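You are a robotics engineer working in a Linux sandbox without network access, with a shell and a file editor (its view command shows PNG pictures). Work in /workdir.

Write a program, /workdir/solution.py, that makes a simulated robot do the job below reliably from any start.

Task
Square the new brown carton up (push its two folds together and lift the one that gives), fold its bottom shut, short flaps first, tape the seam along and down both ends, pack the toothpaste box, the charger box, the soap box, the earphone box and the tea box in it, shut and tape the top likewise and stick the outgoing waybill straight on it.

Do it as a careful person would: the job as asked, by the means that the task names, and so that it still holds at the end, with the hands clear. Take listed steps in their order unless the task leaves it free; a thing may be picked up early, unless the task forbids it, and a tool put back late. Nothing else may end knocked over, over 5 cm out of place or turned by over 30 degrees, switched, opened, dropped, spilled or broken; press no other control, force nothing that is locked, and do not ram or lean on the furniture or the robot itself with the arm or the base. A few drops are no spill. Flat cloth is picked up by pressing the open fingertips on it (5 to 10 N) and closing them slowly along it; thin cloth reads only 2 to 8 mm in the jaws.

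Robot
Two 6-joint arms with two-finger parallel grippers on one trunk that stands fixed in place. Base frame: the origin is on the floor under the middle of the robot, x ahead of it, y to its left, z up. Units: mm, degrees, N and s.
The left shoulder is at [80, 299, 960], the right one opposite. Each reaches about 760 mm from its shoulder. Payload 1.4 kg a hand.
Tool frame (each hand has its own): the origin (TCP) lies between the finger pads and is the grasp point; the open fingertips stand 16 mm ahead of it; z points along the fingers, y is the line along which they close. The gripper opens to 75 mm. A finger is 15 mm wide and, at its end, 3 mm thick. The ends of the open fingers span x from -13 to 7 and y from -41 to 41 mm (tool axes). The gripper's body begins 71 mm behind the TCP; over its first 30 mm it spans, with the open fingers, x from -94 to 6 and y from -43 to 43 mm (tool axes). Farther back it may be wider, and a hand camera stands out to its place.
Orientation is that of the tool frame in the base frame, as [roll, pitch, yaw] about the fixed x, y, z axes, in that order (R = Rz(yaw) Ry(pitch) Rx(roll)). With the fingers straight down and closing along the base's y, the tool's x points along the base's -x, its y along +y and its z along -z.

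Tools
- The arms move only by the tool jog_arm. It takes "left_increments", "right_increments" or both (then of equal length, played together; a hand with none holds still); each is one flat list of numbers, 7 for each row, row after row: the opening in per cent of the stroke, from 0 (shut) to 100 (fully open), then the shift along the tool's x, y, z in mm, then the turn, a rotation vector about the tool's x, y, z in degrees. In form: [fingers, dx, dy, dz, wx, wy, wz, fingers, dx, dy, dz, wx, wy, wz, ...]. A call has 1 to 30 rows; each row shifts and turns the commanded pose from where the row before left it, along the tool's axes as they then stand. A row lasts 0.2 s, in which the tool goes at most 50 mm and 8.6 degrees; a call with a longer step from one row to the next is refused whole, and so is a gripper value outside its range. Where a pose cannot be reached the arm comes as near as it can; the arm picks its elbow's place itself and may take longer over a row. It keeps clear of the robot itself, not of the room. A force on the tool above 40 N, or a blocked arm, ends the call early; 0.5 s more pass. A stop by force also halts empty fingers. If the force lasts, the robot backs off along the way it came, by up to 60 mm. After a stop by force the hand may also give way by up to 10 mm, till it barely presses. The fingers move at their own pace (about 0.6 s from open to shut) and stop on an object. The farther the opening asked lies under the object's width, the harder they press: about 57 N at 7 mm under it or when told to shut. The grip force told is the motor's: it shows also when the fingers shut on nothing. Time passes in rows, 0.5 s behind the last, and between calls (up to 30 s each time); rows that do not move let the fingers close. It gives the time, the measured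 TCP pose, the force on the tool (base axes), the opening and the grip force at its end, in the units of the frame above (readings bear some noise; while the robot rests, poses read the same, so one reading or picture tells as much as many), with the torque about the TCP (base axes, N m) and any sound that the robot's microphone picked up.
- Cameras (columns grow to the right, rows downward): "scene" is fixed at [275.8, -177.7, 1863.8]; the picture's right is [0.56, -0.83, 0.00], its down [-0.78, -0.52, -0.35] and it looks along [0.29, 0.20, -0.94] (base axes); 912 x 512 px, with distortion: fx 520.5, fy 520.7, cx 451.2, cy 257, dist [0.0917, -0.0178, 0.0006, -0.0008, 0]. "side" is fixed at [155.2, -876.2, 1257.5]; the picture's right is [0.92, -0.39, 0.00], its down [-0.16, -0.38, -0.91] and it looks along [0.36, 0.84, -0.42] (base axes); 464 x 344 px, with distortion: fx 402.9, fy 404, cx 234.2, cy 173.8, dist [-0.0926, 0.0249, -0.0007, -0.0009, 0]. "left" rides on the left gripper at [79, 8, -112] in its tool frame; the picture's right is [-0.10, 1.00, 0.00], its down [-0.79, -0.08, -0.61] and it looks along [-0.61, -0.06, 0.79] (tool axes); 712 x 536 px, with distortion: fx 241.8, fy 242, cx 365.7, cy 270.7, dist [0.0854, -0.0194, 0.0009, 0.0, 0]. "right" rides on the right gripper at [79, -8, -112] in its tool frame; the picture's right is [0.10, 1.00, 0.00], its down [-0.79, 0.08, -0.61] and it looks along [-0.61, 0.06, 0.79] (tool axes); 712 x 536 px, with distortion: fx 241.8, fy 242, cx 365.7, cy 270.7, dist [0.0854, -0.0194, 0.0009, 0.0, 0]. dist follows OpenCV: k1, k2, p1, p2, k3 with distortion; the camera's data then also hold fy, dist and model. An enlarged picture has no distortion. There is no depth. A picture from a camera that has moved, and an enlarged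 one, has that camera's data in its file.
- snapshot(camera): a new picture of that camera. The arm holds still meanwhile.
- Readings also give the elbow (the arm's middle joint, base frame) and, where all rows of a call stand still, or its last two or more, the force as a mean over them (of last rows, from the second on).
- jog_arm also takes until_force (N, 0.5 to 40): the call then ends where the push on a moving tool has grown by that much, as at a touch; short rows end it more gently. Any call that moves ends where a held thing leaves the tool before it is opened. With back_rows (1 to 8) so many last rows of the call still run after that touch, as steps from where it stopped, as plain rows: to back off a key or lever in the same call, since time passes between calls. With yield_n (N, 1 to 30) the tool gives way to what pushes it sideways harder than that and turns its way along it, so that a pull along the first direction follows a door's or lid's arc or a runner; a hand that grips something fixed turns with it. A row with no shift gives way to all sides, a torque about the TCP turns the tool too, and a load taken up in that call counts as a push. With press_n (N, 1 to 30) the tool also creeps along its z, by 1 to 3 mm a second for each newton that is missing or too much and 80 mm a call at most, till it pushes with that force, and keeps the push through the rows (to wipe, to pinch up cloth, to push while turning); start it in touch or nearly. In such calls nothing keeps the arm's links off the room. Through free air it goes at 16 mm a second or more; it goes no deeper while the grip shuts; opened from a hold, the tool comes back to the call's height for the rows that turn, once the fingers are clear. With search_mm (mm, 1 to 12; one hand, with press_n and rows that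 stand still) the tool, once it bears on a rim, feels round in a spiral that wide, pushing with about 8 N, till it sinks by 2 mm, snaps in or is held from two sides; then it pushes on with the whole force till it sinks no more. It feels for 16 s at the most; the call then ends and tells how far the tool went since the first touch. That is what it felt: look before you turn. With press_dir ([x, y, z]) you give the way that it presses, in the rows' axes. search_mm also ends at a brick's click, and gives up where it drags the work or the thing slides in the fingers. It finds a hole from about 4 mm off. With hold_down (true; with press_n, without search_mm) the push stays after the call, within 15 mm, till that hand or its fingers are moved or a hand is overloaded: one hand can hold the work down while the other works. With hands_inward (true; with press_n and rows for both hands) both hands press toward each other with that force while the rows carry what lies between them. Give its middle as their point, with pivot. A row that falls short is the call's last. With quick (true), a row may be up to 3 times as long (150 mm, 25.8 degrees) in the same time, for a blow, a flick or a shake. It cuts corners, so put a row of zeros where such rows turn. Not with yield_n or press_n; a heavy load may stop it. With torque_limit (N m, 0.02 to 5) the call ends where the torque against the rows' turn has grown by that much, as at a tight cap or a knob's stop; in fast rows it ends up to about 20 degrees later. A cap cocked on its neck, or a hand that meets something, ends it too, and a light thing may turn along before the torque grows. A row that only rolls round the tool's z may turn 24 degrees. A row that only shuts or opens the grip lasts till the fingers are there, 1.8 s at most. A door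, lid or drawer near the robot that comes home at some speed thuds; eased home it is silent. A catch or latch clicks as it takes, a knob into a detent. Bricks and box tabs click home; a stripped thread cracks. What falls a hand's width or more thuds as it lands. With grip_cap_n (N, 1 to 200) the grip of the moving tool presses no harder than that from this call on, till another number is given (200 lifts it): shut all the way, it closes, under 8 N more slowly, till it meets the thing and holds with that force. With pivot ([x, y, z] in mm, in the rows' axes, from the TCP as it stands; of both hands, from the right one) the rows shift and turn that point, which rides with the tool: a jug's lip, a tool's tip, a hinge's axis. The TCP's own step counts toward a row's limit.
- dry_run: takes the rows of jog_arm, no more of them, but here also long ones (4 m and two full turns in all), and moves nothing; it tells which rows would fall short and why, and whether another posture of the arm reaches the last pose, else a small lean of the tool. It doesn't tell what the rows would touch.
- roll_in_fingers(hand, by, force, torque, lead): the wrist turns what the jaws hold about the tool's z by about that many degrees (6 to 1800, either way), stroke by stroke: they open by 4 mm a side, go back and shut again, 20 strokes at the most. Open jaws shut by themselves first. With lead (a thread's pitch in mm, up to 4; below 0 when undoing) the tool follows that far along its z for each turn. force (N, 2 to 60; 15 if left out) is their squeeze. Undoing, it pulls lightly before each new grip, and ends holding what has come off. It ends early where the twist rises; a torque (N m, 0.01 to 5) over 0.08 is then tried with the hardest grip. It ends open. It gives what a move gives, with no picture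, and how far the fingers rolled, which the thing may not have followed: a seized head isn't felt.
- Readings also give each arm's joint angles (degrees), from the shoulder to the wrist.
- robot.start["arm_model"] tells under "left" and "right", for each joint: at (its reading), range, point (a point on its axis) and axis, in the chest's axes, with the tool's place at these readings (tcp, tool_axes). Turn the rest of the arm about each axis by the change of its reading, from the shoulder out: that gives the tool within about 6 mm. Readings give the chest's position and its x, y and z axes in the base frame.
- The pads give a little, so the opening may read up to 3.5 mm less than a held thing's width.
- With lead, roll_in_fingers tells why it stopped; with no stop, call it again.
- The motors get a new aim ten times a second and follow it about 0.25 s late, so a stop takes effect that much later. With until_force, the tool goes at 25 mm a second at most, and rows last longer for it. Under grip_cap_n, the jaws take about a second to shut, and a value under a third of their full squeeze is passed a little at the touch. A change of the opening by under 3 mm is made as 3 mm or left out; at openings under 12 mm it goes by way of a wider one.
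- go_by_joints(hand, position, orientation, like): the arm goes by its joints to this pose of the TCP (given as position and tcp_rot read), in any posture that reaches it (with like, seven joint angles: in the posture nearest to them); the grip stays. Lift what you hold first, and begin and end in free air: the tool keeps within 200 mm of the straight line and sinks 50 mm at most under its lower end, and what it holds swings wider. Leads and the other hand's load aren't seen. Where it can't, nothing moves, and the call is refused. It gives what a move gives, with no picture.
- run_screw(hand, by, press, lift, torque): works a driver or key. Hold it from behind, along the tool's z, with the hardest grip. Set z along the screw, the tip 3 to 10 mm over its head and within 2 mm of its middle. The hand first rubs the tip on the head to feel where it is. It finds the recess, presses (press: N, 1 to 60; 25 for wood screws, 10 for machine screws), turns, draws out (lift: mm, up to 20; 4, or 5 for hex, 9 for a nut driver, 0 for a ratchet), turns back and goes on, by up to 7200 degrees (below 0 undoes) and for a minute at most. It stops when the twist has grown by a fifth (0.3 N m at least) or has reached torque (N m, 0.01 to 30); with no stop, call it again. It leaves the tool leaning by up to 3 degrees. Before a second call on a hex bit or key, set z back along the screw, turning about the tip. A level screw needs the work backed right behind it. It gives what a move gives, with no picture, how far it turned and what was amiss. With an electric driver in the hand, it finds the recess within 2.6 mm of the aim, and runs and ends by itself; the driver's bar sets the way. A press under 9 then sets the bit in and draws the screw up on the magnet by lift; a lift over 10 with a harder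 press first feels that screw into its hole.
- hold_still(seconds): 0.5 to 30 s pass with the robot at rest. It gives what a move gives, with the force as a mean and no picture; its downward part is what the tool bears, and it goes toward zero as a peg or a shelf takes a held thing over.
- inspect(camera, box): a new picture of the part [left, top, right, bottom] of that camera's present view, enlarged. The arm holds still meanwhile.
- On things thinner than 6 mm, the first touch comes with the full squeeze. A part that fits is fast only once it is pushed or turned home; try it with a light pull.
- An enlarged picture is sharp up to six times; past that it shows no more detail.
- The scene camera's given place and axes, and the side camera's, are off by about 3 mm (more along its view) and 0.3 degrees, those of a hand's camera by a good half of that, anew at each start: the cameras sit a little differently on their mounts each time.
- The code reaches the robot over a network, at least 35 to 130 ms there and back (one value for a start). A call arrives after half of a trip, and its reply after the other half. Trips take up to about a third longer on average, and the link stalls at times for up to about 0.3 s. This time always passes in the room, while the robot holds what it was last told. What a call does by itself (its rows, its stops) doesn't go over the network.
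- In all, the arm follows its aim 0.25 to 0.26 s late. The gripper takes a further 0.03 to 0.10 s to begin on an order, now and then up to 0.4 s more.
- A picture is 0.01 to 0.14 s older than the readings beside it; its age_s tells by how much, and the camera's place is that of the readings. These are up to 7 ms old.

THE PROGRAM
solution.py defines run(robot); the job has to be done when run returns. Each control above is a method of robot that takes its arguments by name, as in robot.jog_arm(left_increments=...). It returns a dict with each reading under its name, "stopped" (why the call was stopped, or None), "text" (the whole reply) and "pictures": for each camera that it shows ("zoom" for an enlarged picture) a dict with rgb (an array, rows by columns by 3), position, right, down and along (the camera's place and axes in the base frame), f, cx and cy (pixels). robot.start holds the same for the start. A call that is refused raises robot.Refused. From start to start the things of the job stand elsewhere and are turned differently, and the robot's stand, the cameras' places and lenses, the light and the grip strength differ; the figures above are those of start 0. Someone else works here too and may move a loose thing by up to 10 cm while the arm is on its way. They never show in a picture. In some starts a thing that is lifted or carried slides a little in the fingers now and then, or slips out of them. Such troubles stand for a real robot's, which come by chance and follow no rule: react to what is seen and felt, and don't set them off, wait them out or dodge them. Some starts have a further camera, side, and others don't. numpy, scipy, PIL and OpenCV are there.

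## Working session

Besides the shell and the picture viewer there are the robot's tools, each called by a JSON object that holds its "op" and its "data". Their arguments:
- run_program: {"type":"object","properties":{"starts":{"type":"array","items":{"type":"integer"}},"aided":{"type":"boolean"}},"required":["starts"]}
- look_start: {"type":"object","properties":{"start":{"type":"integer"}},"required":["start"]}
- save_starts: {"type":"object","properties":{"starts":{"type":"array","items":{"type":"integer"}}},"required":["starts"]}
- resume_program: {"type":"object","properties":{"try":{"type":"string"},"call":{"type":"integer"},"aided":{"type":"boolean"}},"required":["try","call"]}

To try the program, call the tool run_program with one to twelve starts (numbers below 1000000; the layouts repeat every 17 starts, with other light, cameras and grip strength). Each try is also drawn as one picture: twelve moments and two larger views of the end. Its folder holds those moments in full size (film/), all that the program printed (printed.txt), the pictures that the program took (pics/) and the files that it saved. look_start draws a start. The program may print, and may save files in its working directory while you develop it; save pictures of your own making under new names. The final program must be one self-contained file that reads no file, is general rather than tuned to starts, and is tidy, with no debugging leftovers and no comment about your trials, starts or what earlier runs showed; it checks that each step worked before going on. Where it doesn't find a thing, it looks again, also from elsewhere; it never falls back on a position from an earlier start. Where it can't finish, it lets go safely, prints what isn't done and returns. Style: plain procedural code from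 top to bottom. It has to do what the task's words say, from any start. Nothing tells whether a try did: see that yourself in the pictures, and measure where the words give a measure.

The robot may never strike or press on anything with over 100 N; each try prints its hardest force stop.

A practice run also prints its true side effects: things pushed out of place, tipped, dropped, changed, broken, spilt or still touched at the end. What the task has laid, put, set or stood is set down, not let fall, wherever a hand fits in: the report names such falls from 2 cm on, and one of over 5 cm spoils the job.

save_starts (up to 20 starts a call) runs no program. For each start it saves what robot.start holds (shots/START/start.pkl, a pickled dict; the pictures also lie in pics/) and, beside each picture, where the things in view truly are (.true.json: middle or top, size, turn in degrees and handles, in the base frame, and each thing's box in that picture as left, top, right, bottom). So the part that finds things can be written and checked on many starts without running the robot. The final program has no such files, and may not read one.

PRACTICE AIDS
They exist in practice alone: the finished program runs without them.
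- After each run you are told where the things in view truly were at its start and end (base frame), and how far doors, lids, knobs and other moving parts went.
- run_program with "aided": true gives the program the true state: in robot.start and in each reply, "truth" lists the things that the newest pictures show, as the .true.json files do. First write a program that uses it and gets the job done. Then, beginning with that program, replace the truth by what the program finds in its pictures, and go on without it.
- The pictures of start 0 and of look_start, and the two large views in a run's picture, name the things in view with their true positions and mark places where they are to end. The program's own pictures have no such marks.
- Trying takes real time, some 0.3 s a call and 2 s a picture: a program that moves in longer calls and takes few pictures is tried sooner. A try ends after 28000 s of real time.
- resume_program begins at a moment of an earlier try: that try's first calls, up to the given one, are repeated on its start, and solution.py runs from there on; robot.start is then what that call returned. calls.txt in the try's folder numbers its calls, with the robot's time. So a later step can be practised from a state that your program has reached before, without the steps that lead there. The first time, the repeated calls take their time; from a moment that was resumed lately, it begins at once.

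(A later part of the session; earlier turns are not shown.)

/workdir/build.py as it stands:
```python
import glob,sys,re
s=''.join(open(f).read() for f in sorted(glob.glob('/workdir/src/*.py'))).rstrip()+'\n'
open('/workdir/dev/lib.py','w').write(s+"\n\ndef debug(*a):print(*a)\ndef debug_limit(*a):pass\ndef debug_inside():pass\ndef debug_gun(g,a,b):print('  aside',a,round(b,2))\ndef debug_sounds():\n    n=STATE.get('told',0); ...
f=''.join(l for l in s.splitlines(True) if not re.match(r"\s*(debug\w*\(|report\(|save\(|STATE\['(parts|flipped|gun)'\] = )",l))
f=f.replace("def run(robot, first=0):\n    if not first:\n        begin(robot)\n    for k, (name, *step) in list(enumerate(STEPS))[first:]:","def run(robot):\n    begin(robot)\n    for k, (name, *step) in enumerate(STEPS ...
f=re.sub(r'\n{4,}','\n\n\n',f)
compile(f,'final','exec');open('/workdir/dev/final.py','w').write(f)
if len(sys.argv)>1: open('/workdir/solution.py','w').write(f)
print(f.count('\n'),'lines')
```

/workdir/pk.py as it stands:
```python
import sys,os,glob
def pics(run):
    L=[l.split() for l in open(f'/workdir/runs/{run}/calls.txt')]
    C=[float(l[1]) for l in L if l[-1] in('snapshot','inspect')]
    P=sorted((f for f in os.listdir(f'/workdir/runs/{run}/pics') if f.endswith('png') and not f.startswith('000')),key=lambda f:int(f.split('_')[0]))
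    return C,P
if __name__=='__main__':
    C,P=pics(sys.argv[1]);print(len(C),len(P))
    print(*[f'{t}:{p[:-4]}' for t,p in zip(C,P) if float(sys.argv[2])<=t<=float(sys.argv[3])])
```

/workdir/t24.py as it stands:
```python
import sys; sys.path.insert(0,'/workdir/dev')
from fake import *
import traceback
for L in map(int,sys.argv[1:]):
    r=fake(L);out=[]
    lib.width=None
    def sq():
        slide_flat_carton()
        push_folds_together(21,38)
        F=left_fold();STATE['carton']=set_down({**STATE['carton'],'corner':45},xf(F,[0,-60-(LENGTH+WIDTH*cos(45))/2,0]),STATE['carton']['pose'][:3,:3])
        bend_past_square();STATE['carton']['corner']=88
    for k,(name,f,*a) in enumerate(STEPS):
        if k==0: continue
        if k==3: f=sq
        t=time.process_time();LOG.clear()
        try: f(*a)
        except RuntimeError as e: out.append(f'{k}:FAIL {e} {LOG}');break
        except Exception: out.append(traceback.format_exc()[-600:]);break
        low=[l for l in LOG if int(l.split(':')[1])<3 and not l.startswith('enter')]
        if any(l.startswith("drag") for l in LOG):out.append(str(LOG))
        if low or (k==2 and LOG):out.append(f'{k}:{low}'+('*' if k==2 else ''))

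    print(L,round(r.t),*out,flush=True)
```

```bash
cd /workdir && python vf.py 157 && python build.py x && cp solution.py cand_158.py && wc -l solution.py && timeout 400 python t24.py 3 2>&1 | tail -15
```

```text
2522 lines
2522 solution.py
/workdir/dev/lib.py:428: UserWarning: Gimbal lock detected. Setting third angle to zero since it is not possible to uniquely determine all angles.
  reply = note(STATE['robot'].jog_arm(**increments, **options))
3 1240 2:[]* ['drag:68', 'press:30', 'fetch:10', 'put:30', 'pack:10', 'enter:11', 'enter:15', 'enter:15', 'enter:15', 'enter:14', 'enter:14']
```

View /workdir/view/m.png

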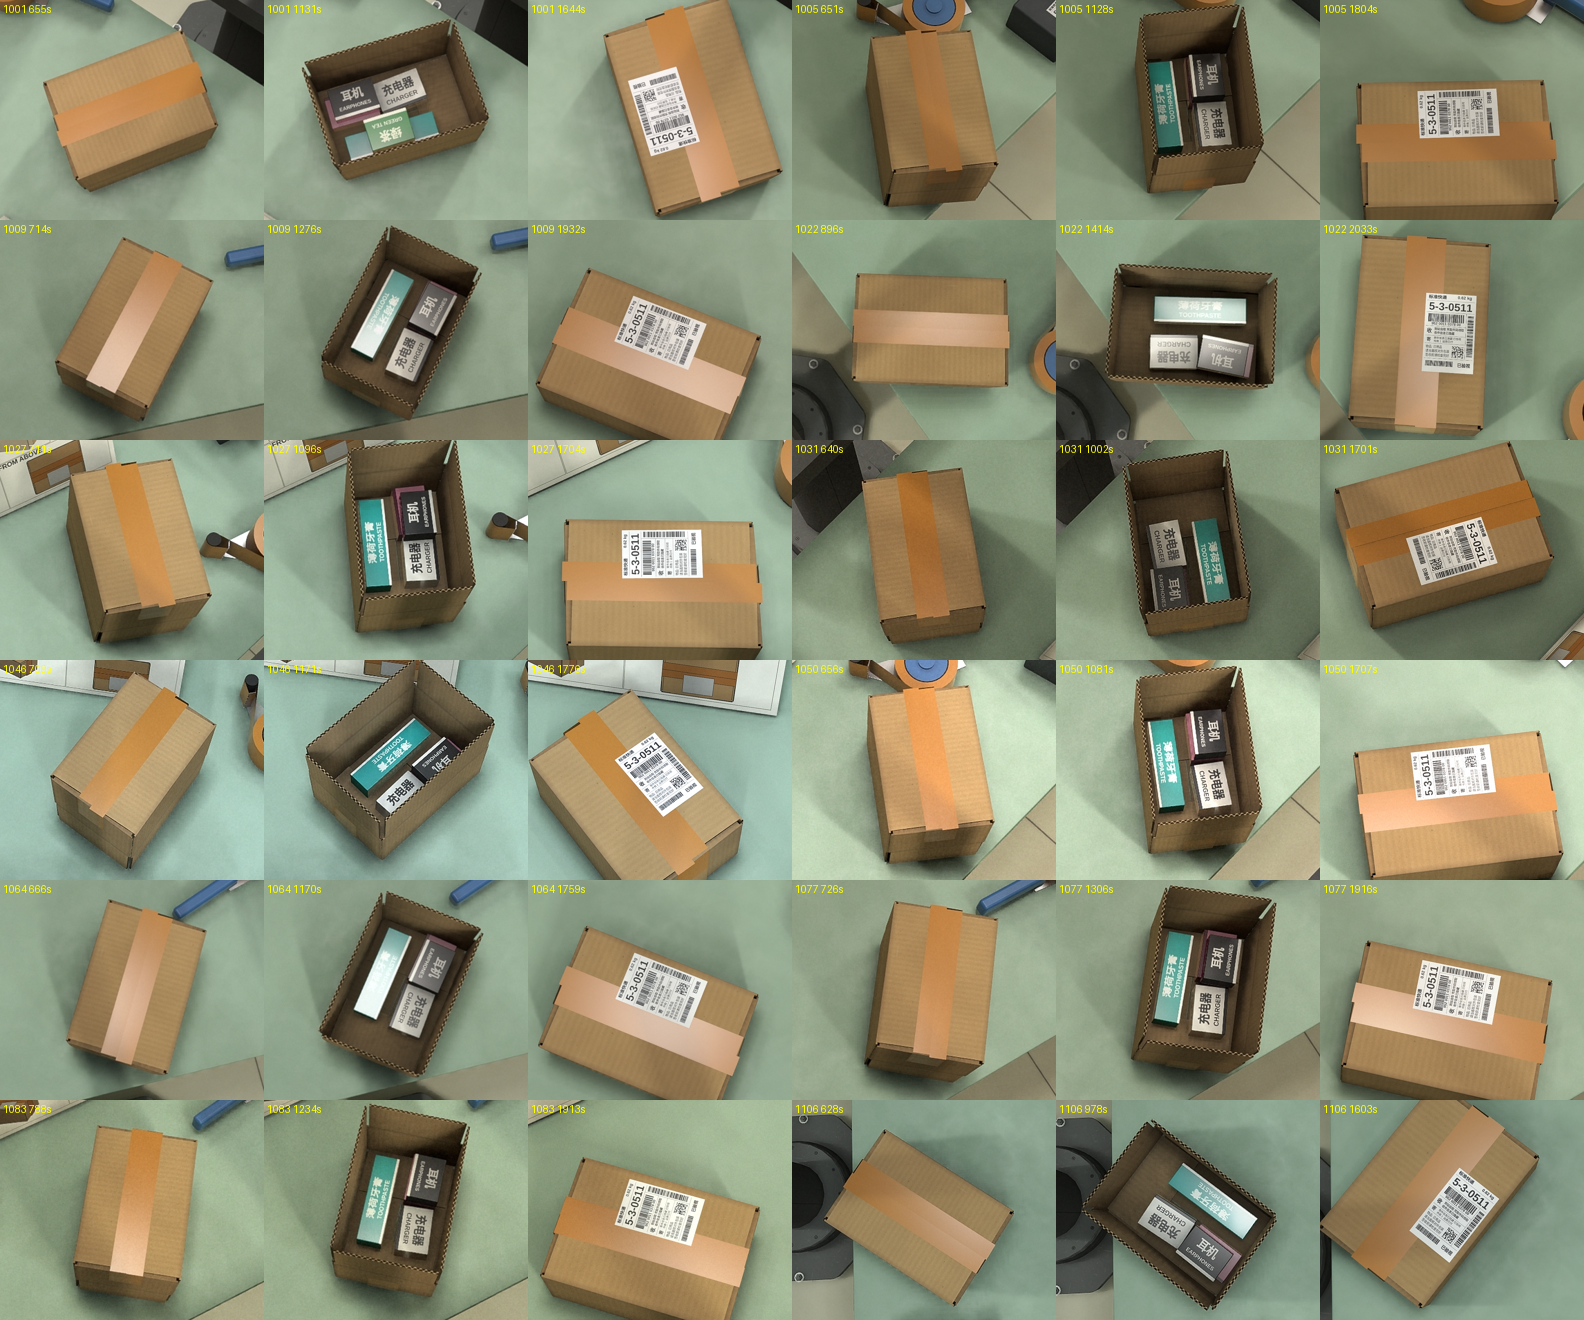

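```bash
cd /workdir && cat src/a_base.py src/m_run.py src/i_pick.py src/k_pack.py
```

```text
"""Squares up a carton, tapes its bottom, packs five boxes, tapes its top and labels it.

Units are mm, degrees and N. A pose is a 4 x 4 matrix in the base frame.
"""
from contextlib import suppress

import cv2
import numpy as np
from scipy.optimize import least_squares
from scipy.spatial.transform import Rotation

HANDS = ('left', 'right')
SIDE = {'left': 1.0, 'right': -1.0}
X, Y, Z = np.eye(3)
STATE = {}
ARM = {}


# ---------------------------------------------------------------- geometry

def rot(axis, degrees):
    a = np.asarray(axis, float) / np.linalg.norm(axis)
    k = np.array([[0, -a[2], a[1]], [a[2], 0, -a[0]], [-a[1], a[0], 0]])
    return np.eye(3) + sin(degrees) * k + (1 - cos(degrees)) * k @ k


def sin(degrees):
    return np.sin(np.radians(degrees))


def cos(degrees):
    return np.cos(np.radians(degrees))


def wrap(degrees, period=360):
    return (degrees + period / 2) % period - period / 2


def heading(vector):
    return np.degrees(np.arctan2(vector[1], vector[0]))


def unit(vector):
    return vector / (np.linalg.norm(vector, axis=-1, keepdims=True) + 1e-12)


def pose(position, turn=np.eye(3)):
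    T = np.eye(4)
    T[:3, :3], T[:3, 3] = turn, position
    return T


def shift(x=0.0, y=0.0, z=0.0):
    return pose([x, y, z])


def inv(T):
    return pose(-T[:3, :3].T @ T[:3, 3], T[:3, :3].T)


def xf(T, points):
    return np.asarray(points) @ T[:3, :3].T + T[:3, 3]


def to_vector(R):
    return np.degrees(Rotation.from_matrix(R).as_rotvec())


def from_vector(w):
    return Rotation.from_rotvec(np.radians(w)).as_matrix()


def axes(z, y):
    """The rotation with this z axis whose y axis lies as near to y as it can."""
    z = unit(np.asarray(z, float))
    y = unit(y - z * (y @ z))
    return np.array([np.cross(y, z), y, z]).T


def lean(towards=0.0, tilt=0.0, spin=0.0):
    """Fingers tilted from straight down towards a heading, then spun about their own axis."""
    return rot(Z, towards) @ rot(Y, -tilt) @ np.diag([-1.0, 1, -1]) @ rot(Z, spin)


def placed(point, turn, at):
    """The pose with this rotation that brings its own point `at` to `point`."""
    return pose(np.asarray(point, float) - turn @ at, turn)


def blend(A, B, t, at=np.zeros(3)):
    turn = A[:3, :3] @ from_vector(to_vector(A[:3, :3].T @ B[:3, :3]) * t)
    return placed(xf(A, at) * (1 - t) + xf(B, at) * t, turn, at)


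def rows_between(A, B, step, turn):
    angle = np.degrees(np.arccos(np.clip((np.sum(A[:3, :3] * B[:3, :3]) - 1) / 2, -1, 1)))
    return max(np.linalg.norm(B[:3, 3] - A[:3, 3]) / step, angle / turn)


def block(middle, yaw, size):
    """An obstacle: its middle, its axes and its half sizes."""
    return np.array(middle, float), rot(Z, yaw), np.array(size) / 2


def fail(why):
    raise RuntimeError(why)




# ---------------------------------------------------------------- the job

def recover():
    """Frees both hands after a trouble. What they still hold goes back where it was taken; what they lost lies somewhere below."""
    for hand in HANDS:
        if ARM[hand]['load'] and not holds(hand, ARM[hand]['load'][0]):
            name, _, grip = ARM[hand]['load']
            T = where(hand) @ inv(grip)
            if name not in BOXES or not is_upright(STATE['carton']) or apart([block(T[:3, 3], 0, [1, 1, 1])], [footprint(STATE['carton'])]) > 0:
                THINGS[name] = pose([*T[:2, 3], TABLE], rot(Z, heading(T[:3, 0])))
            ARM[hand].update(held=None, load=None, weight=[])
        relax(hand)
    with suppress(RuntimeError):
        follow(12, **{hand: where(hand) for hand in HANDS})
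    for hand in sorted(HANDS, key=lambda hand: 1 < finger_gap(hand) < 7):
        with suppress(RuntimeError):
            back_off(hand)
    for hand in sorted(HANDS, key=lambda hand: bool(ARM[hand]['load'])):
        if ARM[hand]['load']:
            put(hand, *ARM[hand]['load'])
        ARM[hand].update(held=None, point=TIP)
        with suppress(RuntimeError):
            park(hand)


def attempt(step, *arguments):
    """Does a step; after a trouble, frees the hands, finds the carton again and starts the step anew."""
    for retries in range(5):
        STATE['retries'] = retries
        try:
            if retries:
                recover()
                if 'carton' in STATE:
                    withdraw((), 8)
            step(*arguments)
            return
        except Exception as trouble:
            debug('again:', trouble)
            last = trouble
    raise last


def lay_gun_ready():
    STATE.setdefault('home', THINGS['gun'])
    STATE['stand'] = gun_stand()
    move_gun(STATE['stand'])
    park('right')


def put_gun_back():
    move_carton(label_site(), 80)
    move_gun(STATE['home'])


STEPS = (('find the things', survey),
         ('lay the tape gun ready', lay_gun_ready),
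         ('make room for the carton', clear_room),
         ('square the carton up', square_up),
         ('stand it bottom up', stand_up, 14),
         ('fold the left bottom flap', fold_left_flap),
         ('fold the right bottom flap', fold_right_flap, False),
         ('fold the long bottom flaps', fold_long_flaps),
         ('tape the bottom', tape_seam),
         ('lay the carton on its side', lay_on_side),
         ('stand it on its bottom', stand_up, 0),
         *((f'pack the {name}', pack_box, name) for name in SLOTS),
         ('fold the left top flap', fold_left_flap),
         ('fold the right top flap', fold_right_flap, True),
         ('fold the long top flaps', fold_long_flaps),
         ('tape the top', tape_seam),
         ('put the tape gun back', put_gun_back),
         ('lay the waybill on', lay_label),
         ('rub the waybill down', rub_label),
         ('have the waybill straight', check_label))


def run(robot, first=0):
    if not first:
        begin(robot)
    for k, (name, *step) in list(enumerate(STEPS))[first:]:
        debug('STEP', k, name)
        try:
            attempt(*step)
        except Exception as trouble:
            with suppress(Exception):
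                recover()
            print(f'Stopped: {trouble}. Not done:', '; '.join(name for name, *_ in STEPS[k:]))
            return
        save(f's{k + 1}')
    print('Done.')


# ---------------------------------------------------------------- picking and placing

def end_for_end(T):
    return T @ pose(np.zeros(3), rot(Z, 180))


def change(A, B):
    return np.linalg.norm(B[:2, 3] - A[:2, 3]) + abs(wrap(heading(B[:3, 0]) - heading(A[:3, 0])))


def search_near(name, views):
    """Looks for a thing round its known place. Tells how well it is seen, and where."""
    old = THINGS[name]
    if name in BOXES:
        T = match_print(name, views[0], old, 130, range(0, 360, 6), 2)[1]
        match, T = match_print(name, views[0], T, 4, range(-4, 5), 0.8)
        mistaken = name in STATE['doubted'] and by_colour(views[0], T) != name
        score, T = match - 0.25 - 0.3 * mistaken, T if T[:3, 0] @ old[:3, 0] > 0 else end_for_end(T)
    else:
        score, T = search(name, views, old[:2, 3], (130, 130), heading(old[:3, 0]) + np.arange(-48, 49, 12))
    debug('  near', name, round(score, 2), (T[:2, 3] - old[:2, 3]).round(), round(wrap(heading(T[:3, 0]) - heading(old[:3, 0]))))
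    return score, T


def find_thing(name, hand):
    """Finds a thing exactly with a hand's camera. While it is not seen, searches the whole table and looks from elsewhere."""
    for choice in range(4):
        middle = corners(bulk(name, THINGS[name])).mean((0, 1))
        views = look_from(hand, middle, (260, 300, 340), surroundings(), choice)
        score, T = search_near(name, views) if views else (0, None)
        if score > 0.44 - 0.02 * choice or score > 0.35 and change(THINGS[name], T) < 18:
            THINGS[name] = T
            return
        park(hand)
        views.append(look('scene'))
        look_round(views, surroundings())
        THINGS[name] = (search_print if name in BOXES and choice != 1 else search_table)(name, views)[1]
    fail(f'the {name} is not to be seen')


def held_balls(name, grip):
    """Balls, in the tool's frame, that fill a thing held thus."""
    balls = []
    for middle, _, half in bulk(name, np.eye(4)):
        radius = min(half[1], half[2]) + 2
        counts = np.ceil(half[:2] / radius).astype(int)
        xs, ys = (np.linspace(-1, 1, count) * max(side - radius, 0) for count, side in zip(counts, half))
        balls += [(*xf(inv(grip), middle + [x, y, 0]), radius) for x in xs for y in ys]
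    return np.array(balls)


def holds(hand, name):
    return abs(finger_gap(hand) + 0.5 - SHAPES[name][0]['size'][1]) < 6


def looks_alike(name, earlier, view):
    """Tells whether two close pictures agree, as far as they show it, on the pattern of a thing's top where it should lie."""
    patterns = []
    for seen, rim_width in ((earlier, 6), (view, 12)):
        rows = []
        for part in SHAPES[name][:2]:
            reach = [np.arange(-size // 2 - rim_width, size // 2 + rim_width) for size in (part['size'][0], max(SHAPES[name][-1]['size'][1], part['size'][1]))]
            points = grid(THINGS[name] @ shift(*part['at'], part['size'][2]), *reach)
            image, shown = sample(seen, tint(seen).transpose(1, 2, 0), points) * np.float32([2, 2, 1]), grow(unhidden(seen, points) > 0.01, -4)
            rows.append(np.dstack([(cv2.GaussianBlur(image, (0, 0), 1.5) - cv2.GaussianBlur(image, (0, 0), 5)) * shown[..., None], shown]))
        patterns.append(rows)
    sums = sum(np.array([cv2.matchTemplate(*map(np.ascontiguousarray, pair), cv2.TM_CCORR) for pair in (
        (b[..., :3], a[..., :3]), (b[..., 3], (a[..., :3] ** 2).sum(2)), ((b[..., :3] ** 2).sum(2), a[..., 3]))]) for a, b in zip(*patterns))
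    debug('  alike', np.max(sums[0] / np.sqrt(sums[1] * sums[2] + 1)).round(2), sums[1].max().round())
    return sums[1].max() < 6 or np.max(sums[0] / np.sqrt(sums[1] * sums[2] + 1)) > 0.35


def reach_round(hand, name, grip, wary):
    """Lowers the open fingers round a thing. Tells whether they got there; when wary, also whether it has stayed in its place."""
    view = look(hand)
    score, T = search_near(name, [view, look('scene')])
    if change(THINGS[name], T) < 15 and score > 0.3:
        THINGS[name] = T
    elif wary:
        return False
    low = THINGS[name] @ grip
    for height in (48, 20, 0):
        follow(12 if height > 20 else 8, **{hand: blend(low, lifted(hand, 85, low), height / 85, TIP)})
        if off_aim(hand)[2] <= 8 or STATE['reply'][hand + '_contact_force'][2] < 7:
            settle(hand, within=9 if height == 20 else 1.5)
        if height < 48 and off_aim(hand)[2] > 8:
            return False
        if height != 20:
            earlier, view = view, look(hand)
            if wary and not looks_alike(name, earlier, view):
                return False
    return True


def pick(hand, name, best_grip, opening=100):
    """Takes a thing by the grip that suits where it lies, and lifts it. Gives that grip, in the thing's frame."""
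    for attempt in range(6):
        before = THINGS[name]
        if attempt == 2:
            for other in [other for other in BOXES if other in THINGS and other != name]:
                if apart(bulk(other, THINGS[other]), bulk(name, before)) < 110:
                    find_thing(other, hand)
        find_thing(name, hand)
        wary = attempt == 0 or change(before, THINGS[name]) > 15
        grip = best_grip()
        travel(hand, lifted(hand, 85, THINGS[name] @ grip), surroundings(), opening)
        if reach_round(hand, name, grip, wary):
            fingers(5, **{hand: 0})
            debug('  gap', finger_gap(hand), off_aim(hand).round(1))
            if holds(hand, name):
                weight, centre = WEIGHTS[name]
                ARM[hand].update(held=held_balls(name, grip), weight=[(weight * Z, xf(inv(grip), centre))], load=(name, THINGS.pop(name), grip))
                follow(12, **{hand: lifted(hand, 70)})
                return grip
            fingers(4, **{hand: opening})
        debug('again pick')
        follow(15, **{hand: lifted(hand, 85, THINGS[name] @ grip)})
    return fail(f'the {name} cannot be gripped')


def let_go(hand, opening):
    ARM[hand].update(held=None, load=None, weight=[], point=TIP, trim=np.zeros(6))
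    send({hand: [command(hand, ARM[hand]['q'])] * 2})
    fingers(4, **{hand: opening})


def put(hand, name, T, grip):
    """Sets the held thing down on the table at T."""
    travel(hand, lifted(hand, 60, T @ grip), surroundings())
    settle(hand)
    follow(8, **{hand: T @ grip})
    let_go(hand, min(90, finger_gap(hand) / 0.75 + 40))
    THINGS[name] = T
    follow(15, **{hand: lifted(hand, 85)})


# ---------------------------------------------------------------- packing

# Where each box goes: along the carton, across it, and how high above its floor. The left short flap keeps room to be bent in.
SLOTS = {'toothpaste box': (-20, -37, 0), 'charger box': (7, 31, 0), 'soap box': (-65, 31, 0),
         'earphone box': (-56, 34, 30), 'tea box': (-20, -33, 34)}
PACKING_LEAN = 12


def box_grip(name, along, slant, spin, roll=0):
    """Across a box, in its frame. Rolled fingers go as deep as the table lets the lower one."""
    height = SHAPES[name][0]['size'][2]
    return placed([along, 0, max(height - 27 + abs(slant) / 3, 3 + 35 * abs(sin(roll)) + 8 * abs(sin(slant)))],
                  rot(X, roll) @ rot(Y, -slant) @ lean(spin=spin), TIP)


def in_slot(name):
    """The box as it is set down in the carton, leaning towards the middle, where the hand has room."""
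    s, y, z = SLOTS[name]
    lift = SHAPES[name][0]['size'][1] / 2 * sin(PACKING_LEAN)
    return STATE['carton']['pose'] @ pose([s, y, z + lift - HALF_HEIGHT[0]], rot(X, PACKING_LEAN * np.sign(y)))


def packing_grips(name):
    """The grips on a box, and how much room each leaves the hand in the carton."""
    length, width, _ = SHAPES[name][0]['size']
    grips = np.array([box_grip(name, along, slant, spin) for along in np.linspace(-1, 1, 11) * min(length / 2 - (5.5 if SLOTS[name][0] > 0 else 9), 32)
                      for slant in np.arange(-22.5, 23, 2.5) for spin in (0, 180)])
    ways = [[in_slot(name) @ grip, shift(z=25) @ in_slot(name) @ grip] for grip in grips]
    return grips, rate('left', ways, ROOM + panels(STATE['carton'])[:8], width + 8) - np.abs(grips[:, 0, 3]) / 20


def taking(name, T, grips):
    """How well the left hand gets at a box that lies at T with each of these grips, from either end."""
    poses = np.concatenate([T @ grips, end_for_end(T) @ grips])
    scores = rate('left', np.stack([poses, lifted('left', 60, poses)], 1), surroundings(name), 75)
    return np.minimum(scores, 9 + 1.5 * clearance('left', posture('left', poses), on_table(name), 75)).reshape(2, -1)


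def best_of(what, name, grips, scores):
    """The best grip on a box; the box's known pose is turned end for end where that suits it."""
    both = overall(taking(name, THINGS[name], grips), scores)
    end, k = choose(what, list(np.ndindex(both.shape)), both.ravel())
    THINGS[name] = end_for_end(THINGS[name]) if end else THINGS[name]
    return grips[k]


def drag_nearer(name, grips):
    """Presses on a box that the fingers cannot get round, and drags it to where they can."""
    find_thing(name, 'left')
    T = THINGS[name]
    top = xf(T, [0, 0, SHAPES[name][0]['size'][2]])
    away = heading(top - JOINTS['left'][0][0])
    others = on_table(name) + [footprint(STATE['carton'])]
    moves = [pose(-far * rot(Z, away + aside) @ X) for far in (45, 80) for aside in range(-180, 180, 24)]
    move = choose('drag a box', moves, [40 + overall(taking(name, move @ T, grips[::3]).max(), 10 + apart(
        bulk(name, move @ T) + bulk(name, blend(T, move @ T, 0.5)), others)) for move in moves])
    presses = [placed(top, lean(away + aside, tilt, spin), TIP) for aside in (-20, 0, 20) for tilt in range(0, 71, 10) for spin in (-90, 0, 90)]
    press = choose('press on a box', presses, overall(rate('left', [[shift(z=25) @ P, P, move @ P] for P in presses], surroundings(name), 0))
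                   - [4 * P[2, 2] for P in presses])
    travel('left', shift(z=25) @ press, surroundings(), 0)
    settle('left')
    follow(6, left=(shift(z=-8) @ press, -5 * Z))
    press = shift(z=min(off_aim('left')[2] - 8, 6)) @ press
    follow(8, left=[(press, -5 * Z), (move @ press, 2.5 * unit(move[:3, 3]) - 5 * Z), move @ press, lifted('left', 30, move @ press)])
    THINGS[name] = move @ T
    find_thing(name, 'left')


def bring_near(name):
    """Moves a box that lies awkwardly to a free place from which it can be packed."""
    options = [(slant, spin, roll) for slant in range(-60, 61, 10) for spin in (0, 180) for roll in range(-12, 13, 4)]
    grips = np.array([box_grip(name, 0, *option) for option in options])
    for _ in range(3):
        if taking(name, THINGS[name], grips).max() < 4:
            drag_nearer(name, grips)
    grip = pick('left', name, lambda: best_of('fetch a box', name, grips, [12 - abs(roll) / 3 - abs(slant) / 30 for slant, _, roll in options]))
    slant, spin, roll = options[int(np.argmin(np.abs(grips - grip).sum((1, 2))))]
    level = box_grip(name, 0, slant, spin, roll / 2)
    grips, scores = packing_grips(name)
    places = [pose([x, y, TABLE], rot(Z, yaw)) for x in range(int(STATE['front']) + 45, 581, 25)
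              for y in range(220, int(STATE['left']) - 55, 25) for yaw in range(0, 360, 30)]
    fits = rate('left', [[T @ level, lifted('left', 60, T @ level), T @ grips[np.argmax(scores)]] for T in places], surroundings(), 75)
    for k in np.flatnonzero(fits > -2):
        blocks = bulk(name, places[k])
        edge = corners(blocks)[..., 0].min() - STATE['front']
        fits[k] = overall(fits[k], room_for(blocks) - 12, apart(blocks, working_room() + [footprint(STATE['carton'])]), edge)
    put('left', name, choose('put a box down', places, fits), level)
    park('left')


def clear_room():
    for name in BOXES:
        if apart(bulk(name, THINGS[name]), working_room()) < -8:
            bring_near(name)


def way_in(low, gap):
    """Poses, from above the flaps down to this one, that keep the hand and the box clear of the carton."""
    C, way = STATE['carton']['pose'], [low]
    steps = [(tilt, along) for tilt in range(0, 16, 3) for along in range(-18, 19, 6)]
    for rise in (30, 35, 35, 35, 35, 40):
        body = xf(way[-1], [0, 0, -100])
        tries = np.array([placed(body + C[:3, :3] @ [along, 0, rise], rot(C[:3, 1], tilt) @ way[-1][:3, :3], [0, 0, -100]) for tilt, along in steps])
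        scores = np.minimum(rate('left', tries[:, None], ROOM + panels(STATE['carton'])[:8], gap, ARM['left']['held']), 16)
        way.append(choose('enter the carton', tries, scores - [tilt / 6 + abs(along) / 12 for tilt, along in steps]))
    return way[::-1]


def lower_in(way):
    """Lowers the held box along its way. When it or the hand comes to rest on something too high, tries again a little aside.

    A box that has touched the floor short of its place is lifted and set down anew.
    """
    stations, start = [blend(A, B, t) for A, B in zip(way, way[1:]) for t in (0, 0.5)] + way[-1:], 1
    for k, aside in enumerate((0 * X, 7 * X, -7 * X, 6 * Y, -6 * Y, 0 * X)):
        poses = list(pose(STATE['carton']['pose'][:3, :3] @ aside) @ stations)
        for n in range(start, len(poses)):
            follow(9 if n < 11 else 6, 4, left=poses[n])
            if off_aim('left')[2] > (10 if n < 9 else 12 + 6 * k):
                break
            if n in (2, 4, 8, 10) and off_aim('left')[2] < 12:
                settle('left', within=2.5)
        else:
            if np.linalg.norm(off_aim('left')[:2]) > 5.5:
                debug('again set', off_aim('left').round())
                follow(6, 4, left=shift(z=15) @ poses[-1])
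                settle('left', within=2.5)
                follow(6, 4, left=poses[-1])
            report('in')
            return poses[::2]
        report('stuck')
        debug('again lower', n)
        relax('left')
        start = max(n - 6, 0)
        follow(10, 4, left=poses[start:n + 1][::-1])
    return fail('a box does not go into the carton')


def shove_on(y):
    """Pushes the box that has just been set down on to the left, where the hand has no room to bring it.

    It slides only if its far end already lies on the left bottom flap, whose edge makes a step in the floor.
    """
    way = [STATE['carton']['pose'] @ placed([s, y, z - HALF_HEIGHT[0]], rot(X, 14) @ rot(Y, -slant) @ lean(spin=180), TIP)
           for s, z, slant in ((-32, 54, -14), (-58, 52, -27), (-58, 18, -27), (-42, 18, -18), (-26, 18, -9))]
    follow(8, 4, left=way[0])
    follow(8, 4, {'left': 33}, left=way[1])
    settle('left', within=2.5)
    follow(8, 4, left=way[2:])
    trim('left', gain=0.7, turning=False)
    follow(left=way[-1])
    report('shoved')
    relax('left')
    follow(8, 4, left=[way[3], way[0]])


def pack_box(name):
    if name not in THINGS:
        return
    true_up(40, left=0, right=1)
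    grips, scores = packing_grips(name)
    find_thing(name, 'left')
    if np.minimum(taking(name, THINGS[name], grips), scores).max() < min(8, scores.max() - 2):
        bring_near(name)
    grip = pick('left', name, lambda: best_of('pack a box', name, grips, scores))
    gap = SHAPES[name][0]['size'][1] + 9
    way = way_in(in_slot(name) @ grip, gap)
    travel('left', way[0], surroundings())
    settle('left')
    report('above')
    way = lower_in(way)
    let_go('left', gap / 0.75)
    if name == 'charger box':
        shove_on(SLOTS[name][1])
    follow(10, 4, left=way[-2 - (name == 'charger box')::-1])
    report('out')
    withdraw()
    debug_inside()
```

{"op": "run_program", "data": {"starts": [235,236,237,238,239,240,241,242,243,244,245,246]}}

```text
start 235: the program ran to its end; ended at 1795 s after 1119 calls; force stops 0; side effects: none; picture: runs/158_start235/film.png
truly, at the start (base frame, mm): new brown carton middle [400.0, 110.0, 752.0], turned -90.0 degrees; toothpaste box middle [300.0, 350.0, 767.0], turned -87.0 degrees; new brown carton inside top [355.0, 110.0, 828.0], turned -90.0 degrees; charger box middle [580.0, 115.0, 767.0], turned 153.0 degrees; soap box middle [403.0, 390.0, 765.0], turned 5.0 degrees; earphone box middle [608.0, 253.0, 764.0], turned -71.0 degrees; tea box middle [545.0, 479.0, 770.0], turned 30.0 degrees; outgoing waybill middle [390.0, -405.0, 825.0], turned -90.0 degrees; new brown carton back bottom flap middle [311.0, -40.0, 761.0], turned to 0.0 degrees (shut 90.0, open 0.0); new brown carton right bottom flap middle [315.0, -75.0, 754.0], turned to -0.0 degrees (shut 90.0, open 0.0); new brown carton back wall middle [400.0, -40.0, 761.0], turned to 178.0 degrees (shut 90.0, open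 0.0); new brown carton right wall middle [400.0, -75.0, 754.0], turned to 2.0 degrees (shut 90.0, open 0.0); new brown carton front bottom flap middle [311.0, 110.0, 752.0], turned to 0.0 degrees (shut 90.0, open 0.0); new brown carton left bottom flap middle [315.0, 145.0, 758.0], turned to 0.0 degrees (shut 90.0, open 0.0); new brown carton back top flap middle [489.0, -40.0, 761.0], turned to 0.0 degrees (shut 90.0, open 0.0); new brown carton left wall middle [400.0, 145.0, 758.0], turned to 2.0 degrees (shut 90.0, open 0.0)
truly, at the end (base frame, mm): new brown carton middle [467.0, -14.0, 802.0], turned -125.0 degrees; toothpaste box middle [427.0, -1.0, 774.0], turned 56.0 degrees; new brown carton inside top [404.0, 30.0, 758.0], turned -125.0 degrees; charger box middle [390.0, 63.0, 773.0], turned -121.0 degrees; soap box middle [343.0, -10.0, 772.0], turned -123.0 degrees; earphone box middle [345.0, 0.0, 801.0], turned -122.0 degrees; tea box middle [417.0, -5.0, 811.0], turned 58.0 degrees; outgoing waybill middle [434.0, 8.0, 855.0], turned -33.0 degrees; door lever middle [89.0, 572.0, 1021.0], turned to -0.0 degrees (shut 0.0, open 40.0); new brown carton back wall middle [340.0, 73.0, 802.0], turned to 90.4 degrees (shut 90.0, open 0.0); new brown carton back top flap middle [372.0, 51.0, 853.0], turned to 89.6 degrees (shut 90.0, open 0.0); label feeder middle [426.0, -405.0, 787.0], turned -90.0 degrees; new brown carton right wall middle [340.0, -63.0, 802.0], turned to 89.6 degrees (shut 90.0, open 0.0); blue tape gun middle [433.0, -252.0, 779.0], turned 11.0 degrees; new brown carton right top flap middle [362.0, -31.0, 849.0], turned to 90.0 degrees (shut 90.0, open 0.0); new brown carton left top flap middle [445.0, 90.0, 849.0], turned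 to 90.0 degrees (shut 90.0, open 0.0)
truly, parts that move: new brown carton back bottom flap turns from 90 (shut) to 0 (open) degrees: 0 at the start, -9.4 to 90.4 on the way, 90 at the end; new brown carton right bottom flap turns from 90 (shut) to 0 (open) degrees: -0 at the start, -0 to 142.6 on the way, 89.7 at the end; new brown carton back wall turns from 90 (shut) to 0 (open) degrees: 178 at the start, 45 to 178 on the way, 90.4 at the end; new brown carton right wall turns from 90 (shut) to 0 (open) degrees: 2 at the start, 2 to 135 on the way, 89.6 at the end; new brown carton front bottom flap turns from 90 (shut) to 0 (open) degrees: 0 at the start, -0.1 to 90.4 on the way, 90 at the end; new brown carton left bottom flap turns from 90 (shut) to 0 (open) degrees: 0 at the start, 0 to 150.5 on the way, 89.7 at the end; new brown carton back top flap turns from 90 (shut) to 0 (open) degrees: 0 at the start, -7.3 to 90.3 on the way, 89.6 at the end; new brown carton left wall turns from 90 (shut) to 0 (open) degrees: 2 at the start, 2 to 114.9 on the way, 89.6 at the end
Done.

start 236: the program ran to its end; ended at 1762 s after 1104 calls; force stops 0; side effects: none; picture: runs/158_start236/film.png
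truly, at the start (base frame, mm): new brown carton middle [382.0, 56.0, 752.0], turned -83.0 degrees; toothpaste box middle [326.0, 326.0, 767.0], turned -137.0 degrees; new brown carton inside top [338.0, 51.0, 828.0], turned -83.0 degrees; charger box middle [459.0, 268.0, 767.0], turned 134.0 degrees; soap box middle [463.0, 440.0, 765.0], turned 146.0 degrees; earphone box middle [587.0, 210.0, 764.0], turned -173.0 degrees; tea box middle [592.0, 394.0, 770.0], turned 4.0 degrees; outgoing waybill middle [457.0, -478.0, 825.0], turned -85.0 degrees; new brown carton back bottom flap middle [311.0, -103.0, 761.0], turned to 0.0 degrees (shut 90.0, open 0.0); new brown carton right bottom flap middle [319.0, -137.0, 754.0], turned to -0.0 degrees (shut 90.0, open 0.0); new brown carton front bottom flap middle [294.0, 46.0, 752.0], turned to 0.0 degrees (shut 90.0, open 0.0); new brown carton back wall middle [400.0, -93.0, 761.0], turned to 178.0 degrees (shut 90.0, open 0.0); new brown carton left bottom flap middle [294.0, 82.0, 758.0], turned to 0.0 degrees (shut 90.0, open 0.0); new brown carton right wall middle [404.0, -128.0, 754.0], turned to 2.0 degrees (shut 90.0, open 0.0); new brown carton left wall middle [378.0, 91.0, 758.0], turned to 2.0 degrees (shut 90.0, open 0.0); new brown carton left top flap middle [463.0, 101.0, 758.0], turned to 0.0 degrees (shut 90.0, open 0.0)
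truly, at the end (base frame, mm): new brown carton middle [474.0, -8.0, 802.0], turned -126.0 degrees; toothpaste box middle [431.0, 0.0, 774.0], turned 55.0 degrees; new brown carton inside top [411.0, 36.0, 758.0], turned -126.0 degrees; charger box middle [399.0, 69.0, 773.0], turned 54.0 degrees; soap box middle [352.0, 1.0, 772.0], turned -125.0 degrees; earphone box middle [350.0, 6.0, 801.0], turned 55.0 degrees; tea box middle [431.0, -2.0, 811.0], turned -126.0 degrees; outgoing waybill middle [448.0, 16.0, 855.0], turned -35.0 degrees; door lever middle [89.0, 522.0, 1021.0], turned to -0.0 degrees (shut 0.0, open 40.0); new brown carton back wall middle [350.0, 82.0, 802.0], turned to 89.5 degrees (shut 90.0, open 0.0); new brown carton back top flap middle [381.0, 60.0, 853.0], turned to 89.7 degrees (shut 90.0, open 0.0); new brown carton right wall middle [346.0, -54.0, 802.0], turned to 90.5 degrees (shut 90.0, open 0.0); blue tape gun middle [444.0, -285.0, 779.0], turned 16.0 degrees; new brown carton right top flap middle [369.0, -23.0, 849.0], turned to 90.0 degrees (shut 90.0, open 0.0); new brown carton left top flap middle [454.0, 97.0, 849.0], turned to 90.2 degrees (shut 90.0, open 0.0); new brown carton left wall middle [477.0, 128.0, 802.0], turned to 90.5 degrees (shut 90.0, open 0.0)
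truly, parts that move: new brown carton back bottom flap turns from 90 (shut) to 0 (open) degrees: 0 at the start, -11.3 to 90.4 on the way, 90 at the end; new brown carton right bottom flap turns from 90 (shut) to 0 (open) degrees: -0 at the start, -0.2 to 151 on the way, 89.7 at the end; new brown carton front bottom flap turns from 90 (shut) to 0 (open) degrees: 0 at the start, 0 to 90.4 on the way, 90 at the end; new brown carton back wall turns from 90 (shut) to 0 (open) degrees: 178 at the start, 45 to 178 on the way, 89.5 at the end; new brown carton left bottom flap turns from 90 (shut) to 0 (open) degrees: 0 at the start, -0.5 to 149.2 on the way, 89.7 at the end; new brown carton right wall turns from 90 (shut) to 0 (open) degrees: 2 at the start, 2 to 135 on the way, 90.5 at the end; new brown carton left wall turns from 90 (shut) to 0 (open) degrees: 2 at the start, 2 to 135 on the way, 90.5 at the end; new brown carton left top flap turns from 90 (shut) to 0 (open) degrees: 0 at the start, -1.5 to 150.7 on the way, 90.2 at the end
Done.

start 237: the program ran to its end; ended at 1884 s after 1178 calls; force stops 1, the hardest at 40 N; side effects: none; picture: runs/158_start237/film.png
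truly, at the start (base frame, mm): new brown carton middle [500.0, 110.0, 752.0], turned -90.0 degrees; toothpaste box middle [378.0, 442.0, 767.0], turned -103.0 degrees; new brown carton inside top [455.0, 110.0, 828.0], turned -90.0 degrees; charger box middle [420.0, 312.0, 767.0], turned 28.0 degrees; soap box middle [568.0, 400.0, 765.0], turned 120.0 degrees; earphone box middle [683.0, 219.0, 764.0], turned 124.0 degrees; tea box middle [666.0, 398.0, 770.0], turned -55.0 degrees; outgoing waybill middle [490.0, -405.0, 825.0], turned -90.0 degrees; new brown carton back bottom flap middle [411.0, -40.0, 761.0], turned to 0.0 degrees (shut 90.0, open 0.0); new brown carton right bottom flap middle [415.0, -75.0, 754.0], turned to -0.0 degrees (shut 90.0, open 0.0); new brown carton left bottom flap middle [415.0, 145.0, 758.0], turned to 0.0 degrees (shut 90.0, open 0.0); new brown carton front bottom flap middle [411.0, 110.0, 752.0], turned to 0.0 degrees (shut 90.0, open 0.0); new brown carton back wall middle [500.0, -40.0, 761.0], turned to 178.0 degrees (shut 90.0, open 0.0); new brown carton left wall middle [500.0, 145.0, 758.0], turned to 2.0 degrees (shut 90.0, open 0.0); new brown carton right wall middle [500.0, -75.0, 754.0], turned to 2.0 degrees (shut 90.0, open 0.0); door lever middle [189.0, 572.0, 1021.0], turned to -0.0 degrees (shut 0.0, open 40.0)
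truly, at the end (base frame, mm): new brown carton middle [494.0, -4.0, 802.0], turned -136.0 degrees; toothpaste box middle [458.0, 17.0, 774.0], turned -136.0 degrees; new brown carton inside top [441.0, 51.0, 758.0], turned -136.0 degrees; charger box middle [435.0, 88.0, 773.0], turned -133.0 degrees; soap box middle [373.0, 24.0, 772.0], turned -138.0 degrees; earphone box middle [382.0, 38.0, 801.0], turned 44.0 degrees; tea box middle [448.0, 15.0, 811.0], turned 44.0 degrees; outgoing waybill middle [466.0, 25.0, 855.0], turned -44.0 degrees; door lever middle [189.0, 572.0, 1021.0], turned to -0.0 degrees (shut 0.0, open 40.0); new brown carton back wall middle [387.0, 106.0, 802.0], turned to 89.9 degrees (shut 90.0, open 0.0); new brown carton back top flap middle [414.0, 79.0, 853.0], turned to 89.5 degrees (shut 90.0, open 0.0); new brown carton right wall middle [361.0, -27.0, 802.0], turned to 90.1 degrees (shut 90.0, open 0.0); new brown carton right top flap middle [388.0, 0.0, 849.0], turned to 90.0 degrees (shut 90.0, open 0.0); new brown carton left top flap middle [493.0, 103.0, 849.0], turned to 90.0 degrees (shut 90.0, open 0.0); door middle [-100.0, 572.0, 999.0], turned to 0.0 degrees (shut 0.0, open 100.0); new brown carton back bottom flap middle [414.0, 79.0, 752.0], turned to 90.0 degrees (shut 90.0, open 0.0)
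truly, parts that move: new brown carton back bottom flap turns from 90 (shut) to 0 (open) degrees: 0 at the start, -11.3 to 90.4 on the way, 90 at the end; new brown carton right bottom flap turns from 90 (shut) to 0 (open) degrees: -0 at the start, -0.1 to 140.2 on the way, 89.7 at the end; new brown carton left bottom flap turns from 90 (shut) to 0 (open) degrees: 0 at the start, 0 to 150 on the way, 89.7 at the end; new brown carton front bottom flap turns from 90 (shut) to 0 (open) degrees: 0 at the start, -0.2 to 90.4 on the way, 90 at the end; new brown carton back wall turns from 90 (shut) to 0 (open) degrees: 178 at the start, 45 to 178 on the way, 89.9 at the end; new brown carton left wall turns from 90 (shut) to 0 (open) degrees: 2 at the start, 2 to 109.8 on the way, 90.1 at the end; new brown carton right wall turns from 90 (shut) to 0 (open) degrees: 2 at the start, 2 to 135 on the way, 90.1 at the end; door lever turns from 0 (shut) to 40 (open) degrees: -0 at the start, -0 to -0 on the way, -0 at the end
Done.

start 238: the program ran to its end; ended at 1950 s after 1266 calls; force stops 0; side effects: none; picture: runs/158_start238/film.png
truly, at the start (base frame, mm): new brown carton middle [505.0, 99.0, 752.0], turned -68.0 degrees; toothpaste box middle [484.0, 305.0, 767.0], turned -7.0 degrees; new brown carton inside top [463.0, 82.0, 828.0], turned -68.0 degrees; charger box middle [617.0, 343.0, 767.0], turned -9.0 degrees; soap box middle [493.0, 398.0, 765.0], turned 154.0 degrees; earphone box middle [724.0, 379.0, 764.0], turned 6.0 degrees; tea box middle [676.0, 196.0, 770.0], turned 105.0 degrees; outgoing waybill middle [545.0, -448.0, 825.0], turned -69.0 degrees; new brown carton front bottom flap middle [422.0, 66.0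, 752.0], turned to 0.0 degrees (shut 90.0, open 0.0); new brown carton left bottom flap middle [413.0, 100.0, 758.0], turned to 0.0 degrees (shut 90.0, open 0.0); new brown carton back bottom flap middle [478.0, -73.0, 761.0], turned to 0.0 degrees (shut 90.0, open 0.0); new brown carton right bottom flap middle [495.0, -104.0, 754.0], turned to -0.0 degrees (shut 90.0, open 0.0); door lever middle [189.0, 572.0, 1021.0], turned to -0.0 degrees (shut 0.0, open 40.0); new brown carton left wall middle [492.0, 131.0, 758.0], turned to 2.0 degrees (shut 90.0, open 0.0); new brown carton back wall middle [560.0, -40.0, 761.0], turned to 178.0 degrees (shut 90.0, open 0.0); new brown carton left top flap middle [571.0, 163.0, 758.0], turned to 0.0 degrees (shut 90.0, open 0.0)
truly, at the end (base frame, mm): new brown carton middle [506.0, -7.0, 802.0], turned -131.0 degrees; toothpaste box middle [463.0, 0.0, 774.0], turned -129.0 degrees; new brown carton inside top [448.0, 43.0, 758.0], turned -131.0 degrees; charger box middle [436.0, 72.0, 773.0], turned 53.0 degrees; soap box middle [381.0, 7.0, 772.0], turned 48.0 degrees; earphone box middle [387.0, 19.0, 801.0], turned -131.0 degrees; tea box middle [457.0, 2.0, 811.0], turned -131.0 degrees; outgoing waybill middle [482.0, 20.0, 855.0], turned -41.0 degrees; door lever middle [189.0, 572.0, 1021.0], turned to -0.0 degrees (shut 0.0, open 40.0); new brown carton back wall middle [388.0, 91.0, 802.0], turned to 91.3 degrees (shut 90.0, open 0.0); new brown carton back top flap middle [417.0, 66.0, 853.0], turned to 89.6 degrees (shut 90.0, open 0.0); new brown carton right wall middle [374.0, -43.0, 802.0], turned to 88.7 degrees (shut 90.0, open 0.0); new brown carton right top flap middle [398.0, -13.0, 849.0],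 turned to 90.0 degrees (shut 90.0, open 0.0); new brown carton left top flap middle [496.0, 97.0, 849.0], turned to 90.0 degrees (shut 90.0, open 0.0); door middle [-100.0, 572.0, 999.0], turned to 0.0 degrees (shut 0.0, open 100.0); new brown carton back bottom flap middle [417.0, 66.0, 752.0], turned to 90.0 degrees (shut 90.0, open 0.0)
truly, parts that move: new brown carton front bottom flap turns from 90 (shut) to 0 (open) degrees: 0 at the start, -0.4 to 90.5 on the way, 90 at the end; new brown carton left bottom flap turns from 90 (shut) to 0 (open) degrees: 0 at the start, -0.5 to 150.4 on the way, 89.7 at the end; new brown carton back bottom flap turns from 90 (shut) to 0 (open) degrees: 0 at the start, -10.8 to 90.5 on the way, 90 at the end; new brown carton right bottom flap turns from 90 (shut) to 0 (open) degrees: -0 at the start, -0.3 to 151.3 on the way, 89.7 at the end; door lever turns from 0 (shut) to 40 (open) degrees: -0 at the start, -0 to -0 on the way, -0 at the end; new brown carton left wall turns from 90 (shut) to 0 (open) degrees: 2 at the start, 2 to 105.7 on the way, 88.7 at the end; new brown carton back wall turns from 90 (shut) to 0 (open) degrees: 178 at the start, 45 to 178 on the way, 91.3 at the end; new brown carton left top flap turns from 90 (shut) to 0 (open) degrees: 0 at the start, 0 to 151.1 on the way, 90 at the end
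Done.

start 239: the program ran to its end; ended at 1754 s after 1117 calls; force stops 0; side effects: none; picture: runs/158_start239/film.png
truly, at the start (base frame, mm): toothpaste box middle [337.0, 377.0, 767.0], turned -102.0 degrees; new brown carton inside top [498.0, 149.0, 828.0], turned -103.0 degrees; charger box middle [432.0, 334.0, 767.0], turned -159.0 degrees; soap box middle [501.0, 439.0, 765.0], turned 71.0 degrees; earphone box middle [554.0, 339.0, 764.0], turned 0.0 degrees; tea box middle [604.0, 479.0, 770.0], turned -55.0 degrees; outgoing waybill middle [537.0, -392.0, 825.0], turned -95.0 degrees; new brown carton back bottom flap middle [422.0, 13.0, 761.0], turned to 0.0 degrees (shut 90.0, open 0.0); new brown carton left bottom flap middle [467.0, 192.0, 758.0], turned to 0.0 degrees (shut 90.0, open 0.0); new brown carton right bottom flap middle [418.0, -22.0, 754.0], turned to -0.0 degrees (shut 90.0, open 0.0); new brown carton front bottom flap middle [455.0, 159.0, 752.0], turned to 0.0 degrees (shut 90.0, open 0.0); new brown carton left wall middle [549.0, 174.0, 758.0], turned to 2.0 degrees (shut 90.0, open 0.0); new brown carton back wall middle [509.0, -7.0, 761.0], turned to 178.0 degrees (shut 90.0, open 0.0); new brown carton left top flap middle [632.0, 155.0, 758.0], turned to 0.0 degrees (shut 90.0, open 0.0); new brown carton back top flap middle [596.0, -26.0, 761.0], turned to 0.0 degrees (shut 90.0, open 0.0); new brown carton front top flap middle [628.0, 120.0, 752.0], turned to 0.0 degrees (shut 90.0, open 0.0)
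truly, at the end (base frame, mm): new brown carton middle [500.0, 24.0, 802.0], turned -129.0 degrees; toothpaste box middle [462.0, 39.0, 774.0], turned 50.0 degrees; new brown carton inside top [441.0, 72.0, 758.0], turned -129.0 degrees; charger box middle [427.0, 103.0, 773.0], turned 53.0 degrees; soap box middle [374.0, 38.0, 772.0], turned -131.0 degrees; earphone box middle [378.0, 44.0, 801.0], turned -128.0 degrees; tea box middle [449.0, 30.0, 811.0], turned 50.0 degrees; outgoing waybill middle [470.0, 48.0, 855.0], turned -40.0 degrees; new brown carton back wall middle [381.0, 121.0, 802.0], turned to 89.9 degrees (shut 90.0, open 0.0); new brown carton back top flap middle [411.0, 97.0, 854.0], turned to 89.3 degrees (shut 90.0, open 0.0); new brown carton left top flap middle [487.0, 130.0, 848.0], turned to 91.2 degrees (shut 90.0, open 0.0); new brown carton right top flap middle [394.0, 15.0, 849.0], turned to 90.0 degrees (shut 90.0, open 0.0); new brown carton right wall middle [370.0, -14.0, 802.0], turned to 90.1 degrees (shut 90.0, open 0.0); new brown carton back bottom flap middle [411.0, 97.0, 752.0], turned to 90.0 degrees (shut 90.0, open 0.0); new brown carton left wall middle [511.0, 159.0, 802.0], turned to 90.1 degrees (shut 90.0, open 0.0); new brown carton front top flap middle [471.0, 48.0, 853.0], turned to 90.3 degrees (shut 90.0, open 0.0)
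truly, parts that move: new brown carton back bottom flap turns from 90 (shut) to 0 (open) degrees: 0 at the start, -11.3 to 90.4 on the way, 90 at the end; new brown carton left bottom flap turns from 90 (shut) to 0 (open) degrees: 0 at the start, 0 to 149.8 on the way, 89.7 at the end; new brown carton right bottom flap turns from 90 (shut) to 0 (open) degrees: -0 at the start, -0.3 to 148.6 on the way, 89.7 at the end; new brown carton front bottom flap turns from 90 (shut) to 0 (open) degrees: 0 at the start, 0 to 90.4 on the way, 90 at the end; new brown carton left wall turns from 90 (shut) to 0 (open) degrees: 2 at the start, 2 to 109.2 on the way, 90.1 at the end; new brown carton back wall turns from 90 (shut) to 0 (open) degrees: 178 at the start, 45 to 178 on the way, 89.9 at the end; new brown carton left top flap turns from 90 (shut) to 0 (open) degrees: 0 at the start, -0.1 to 150.7 on the way, 91.2 at the end; new brown carton back top flap turns from 90 (shut) to 0 (open) degrees: 0 at the start, -6.8 to 90.4 on the way, 89.3 at the end
Done.

start 240: the program ran to its end; ended at 1779 s after 1106 calls; force stops 0; side effects: none; picture: runs/158_start240/film.png
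truly, at the start (base frame, mm): toothpaste box middle [387.0, 363.0, 767.0], turned 108.0 degrees; new brown carton inside top [465.0, 152.0, 828.0], turned -91.0 degrees; charger box middle [661.0, 464.0, 767.0], turned -62.0 degrees; soap box middle [537.0, 459.0, 765.0], turned -123.0 degrees; earphone box middle [710.0, 148.0, 764.0], turned 177.0 degrees; tea box middle [566.0, 330.0, 770.0], turned 38.0 degrees; outgoing waybill middle [380.0, -389.0, 825.0], turned -87.0 degrees; new brown carton left bottom flap middle [425.0, 188.0, 758.0], turned to 0.0 degrees (shut 90.0, open 0.0); new brown carton back bottom flap middle [417.0, 3.0, 761.0], turned to 0.0 degrees (shut 90.0, open 0.0); new brown carton right bottom flap middle [420.0, -32.0, 754.0], turned to -0.0 degrees (shut 90.0, open 0.0); new brown carton front bottom flap middle [421.0, 153.0, 752.0], turned to 0.0 degrees (shut 90.0, open 0.0); new brown carton left wall middle [510.0, 186.0, 758.0], turned to 2.0 degrees (shut 90.0, open 0.0); new brown carton back wall middle [506.0, 1.0, 761.0], turned to 178.0 degrees (shut 90.0, open 0.0); new brown carton right wall middle [505.0, -35.0, 754.0], turned to 2.0 degrees (shut 90.0, open 0.0); new brown carton left top flap middle [595.0, 184.0, 758.0], turned to 0.0 degrees (shut 90.0, open 0.0); new brown carton front top flap middle [598.0, 148.0, 752.0], turned to 0.0 degrees (shut 90.0, open 0.0)
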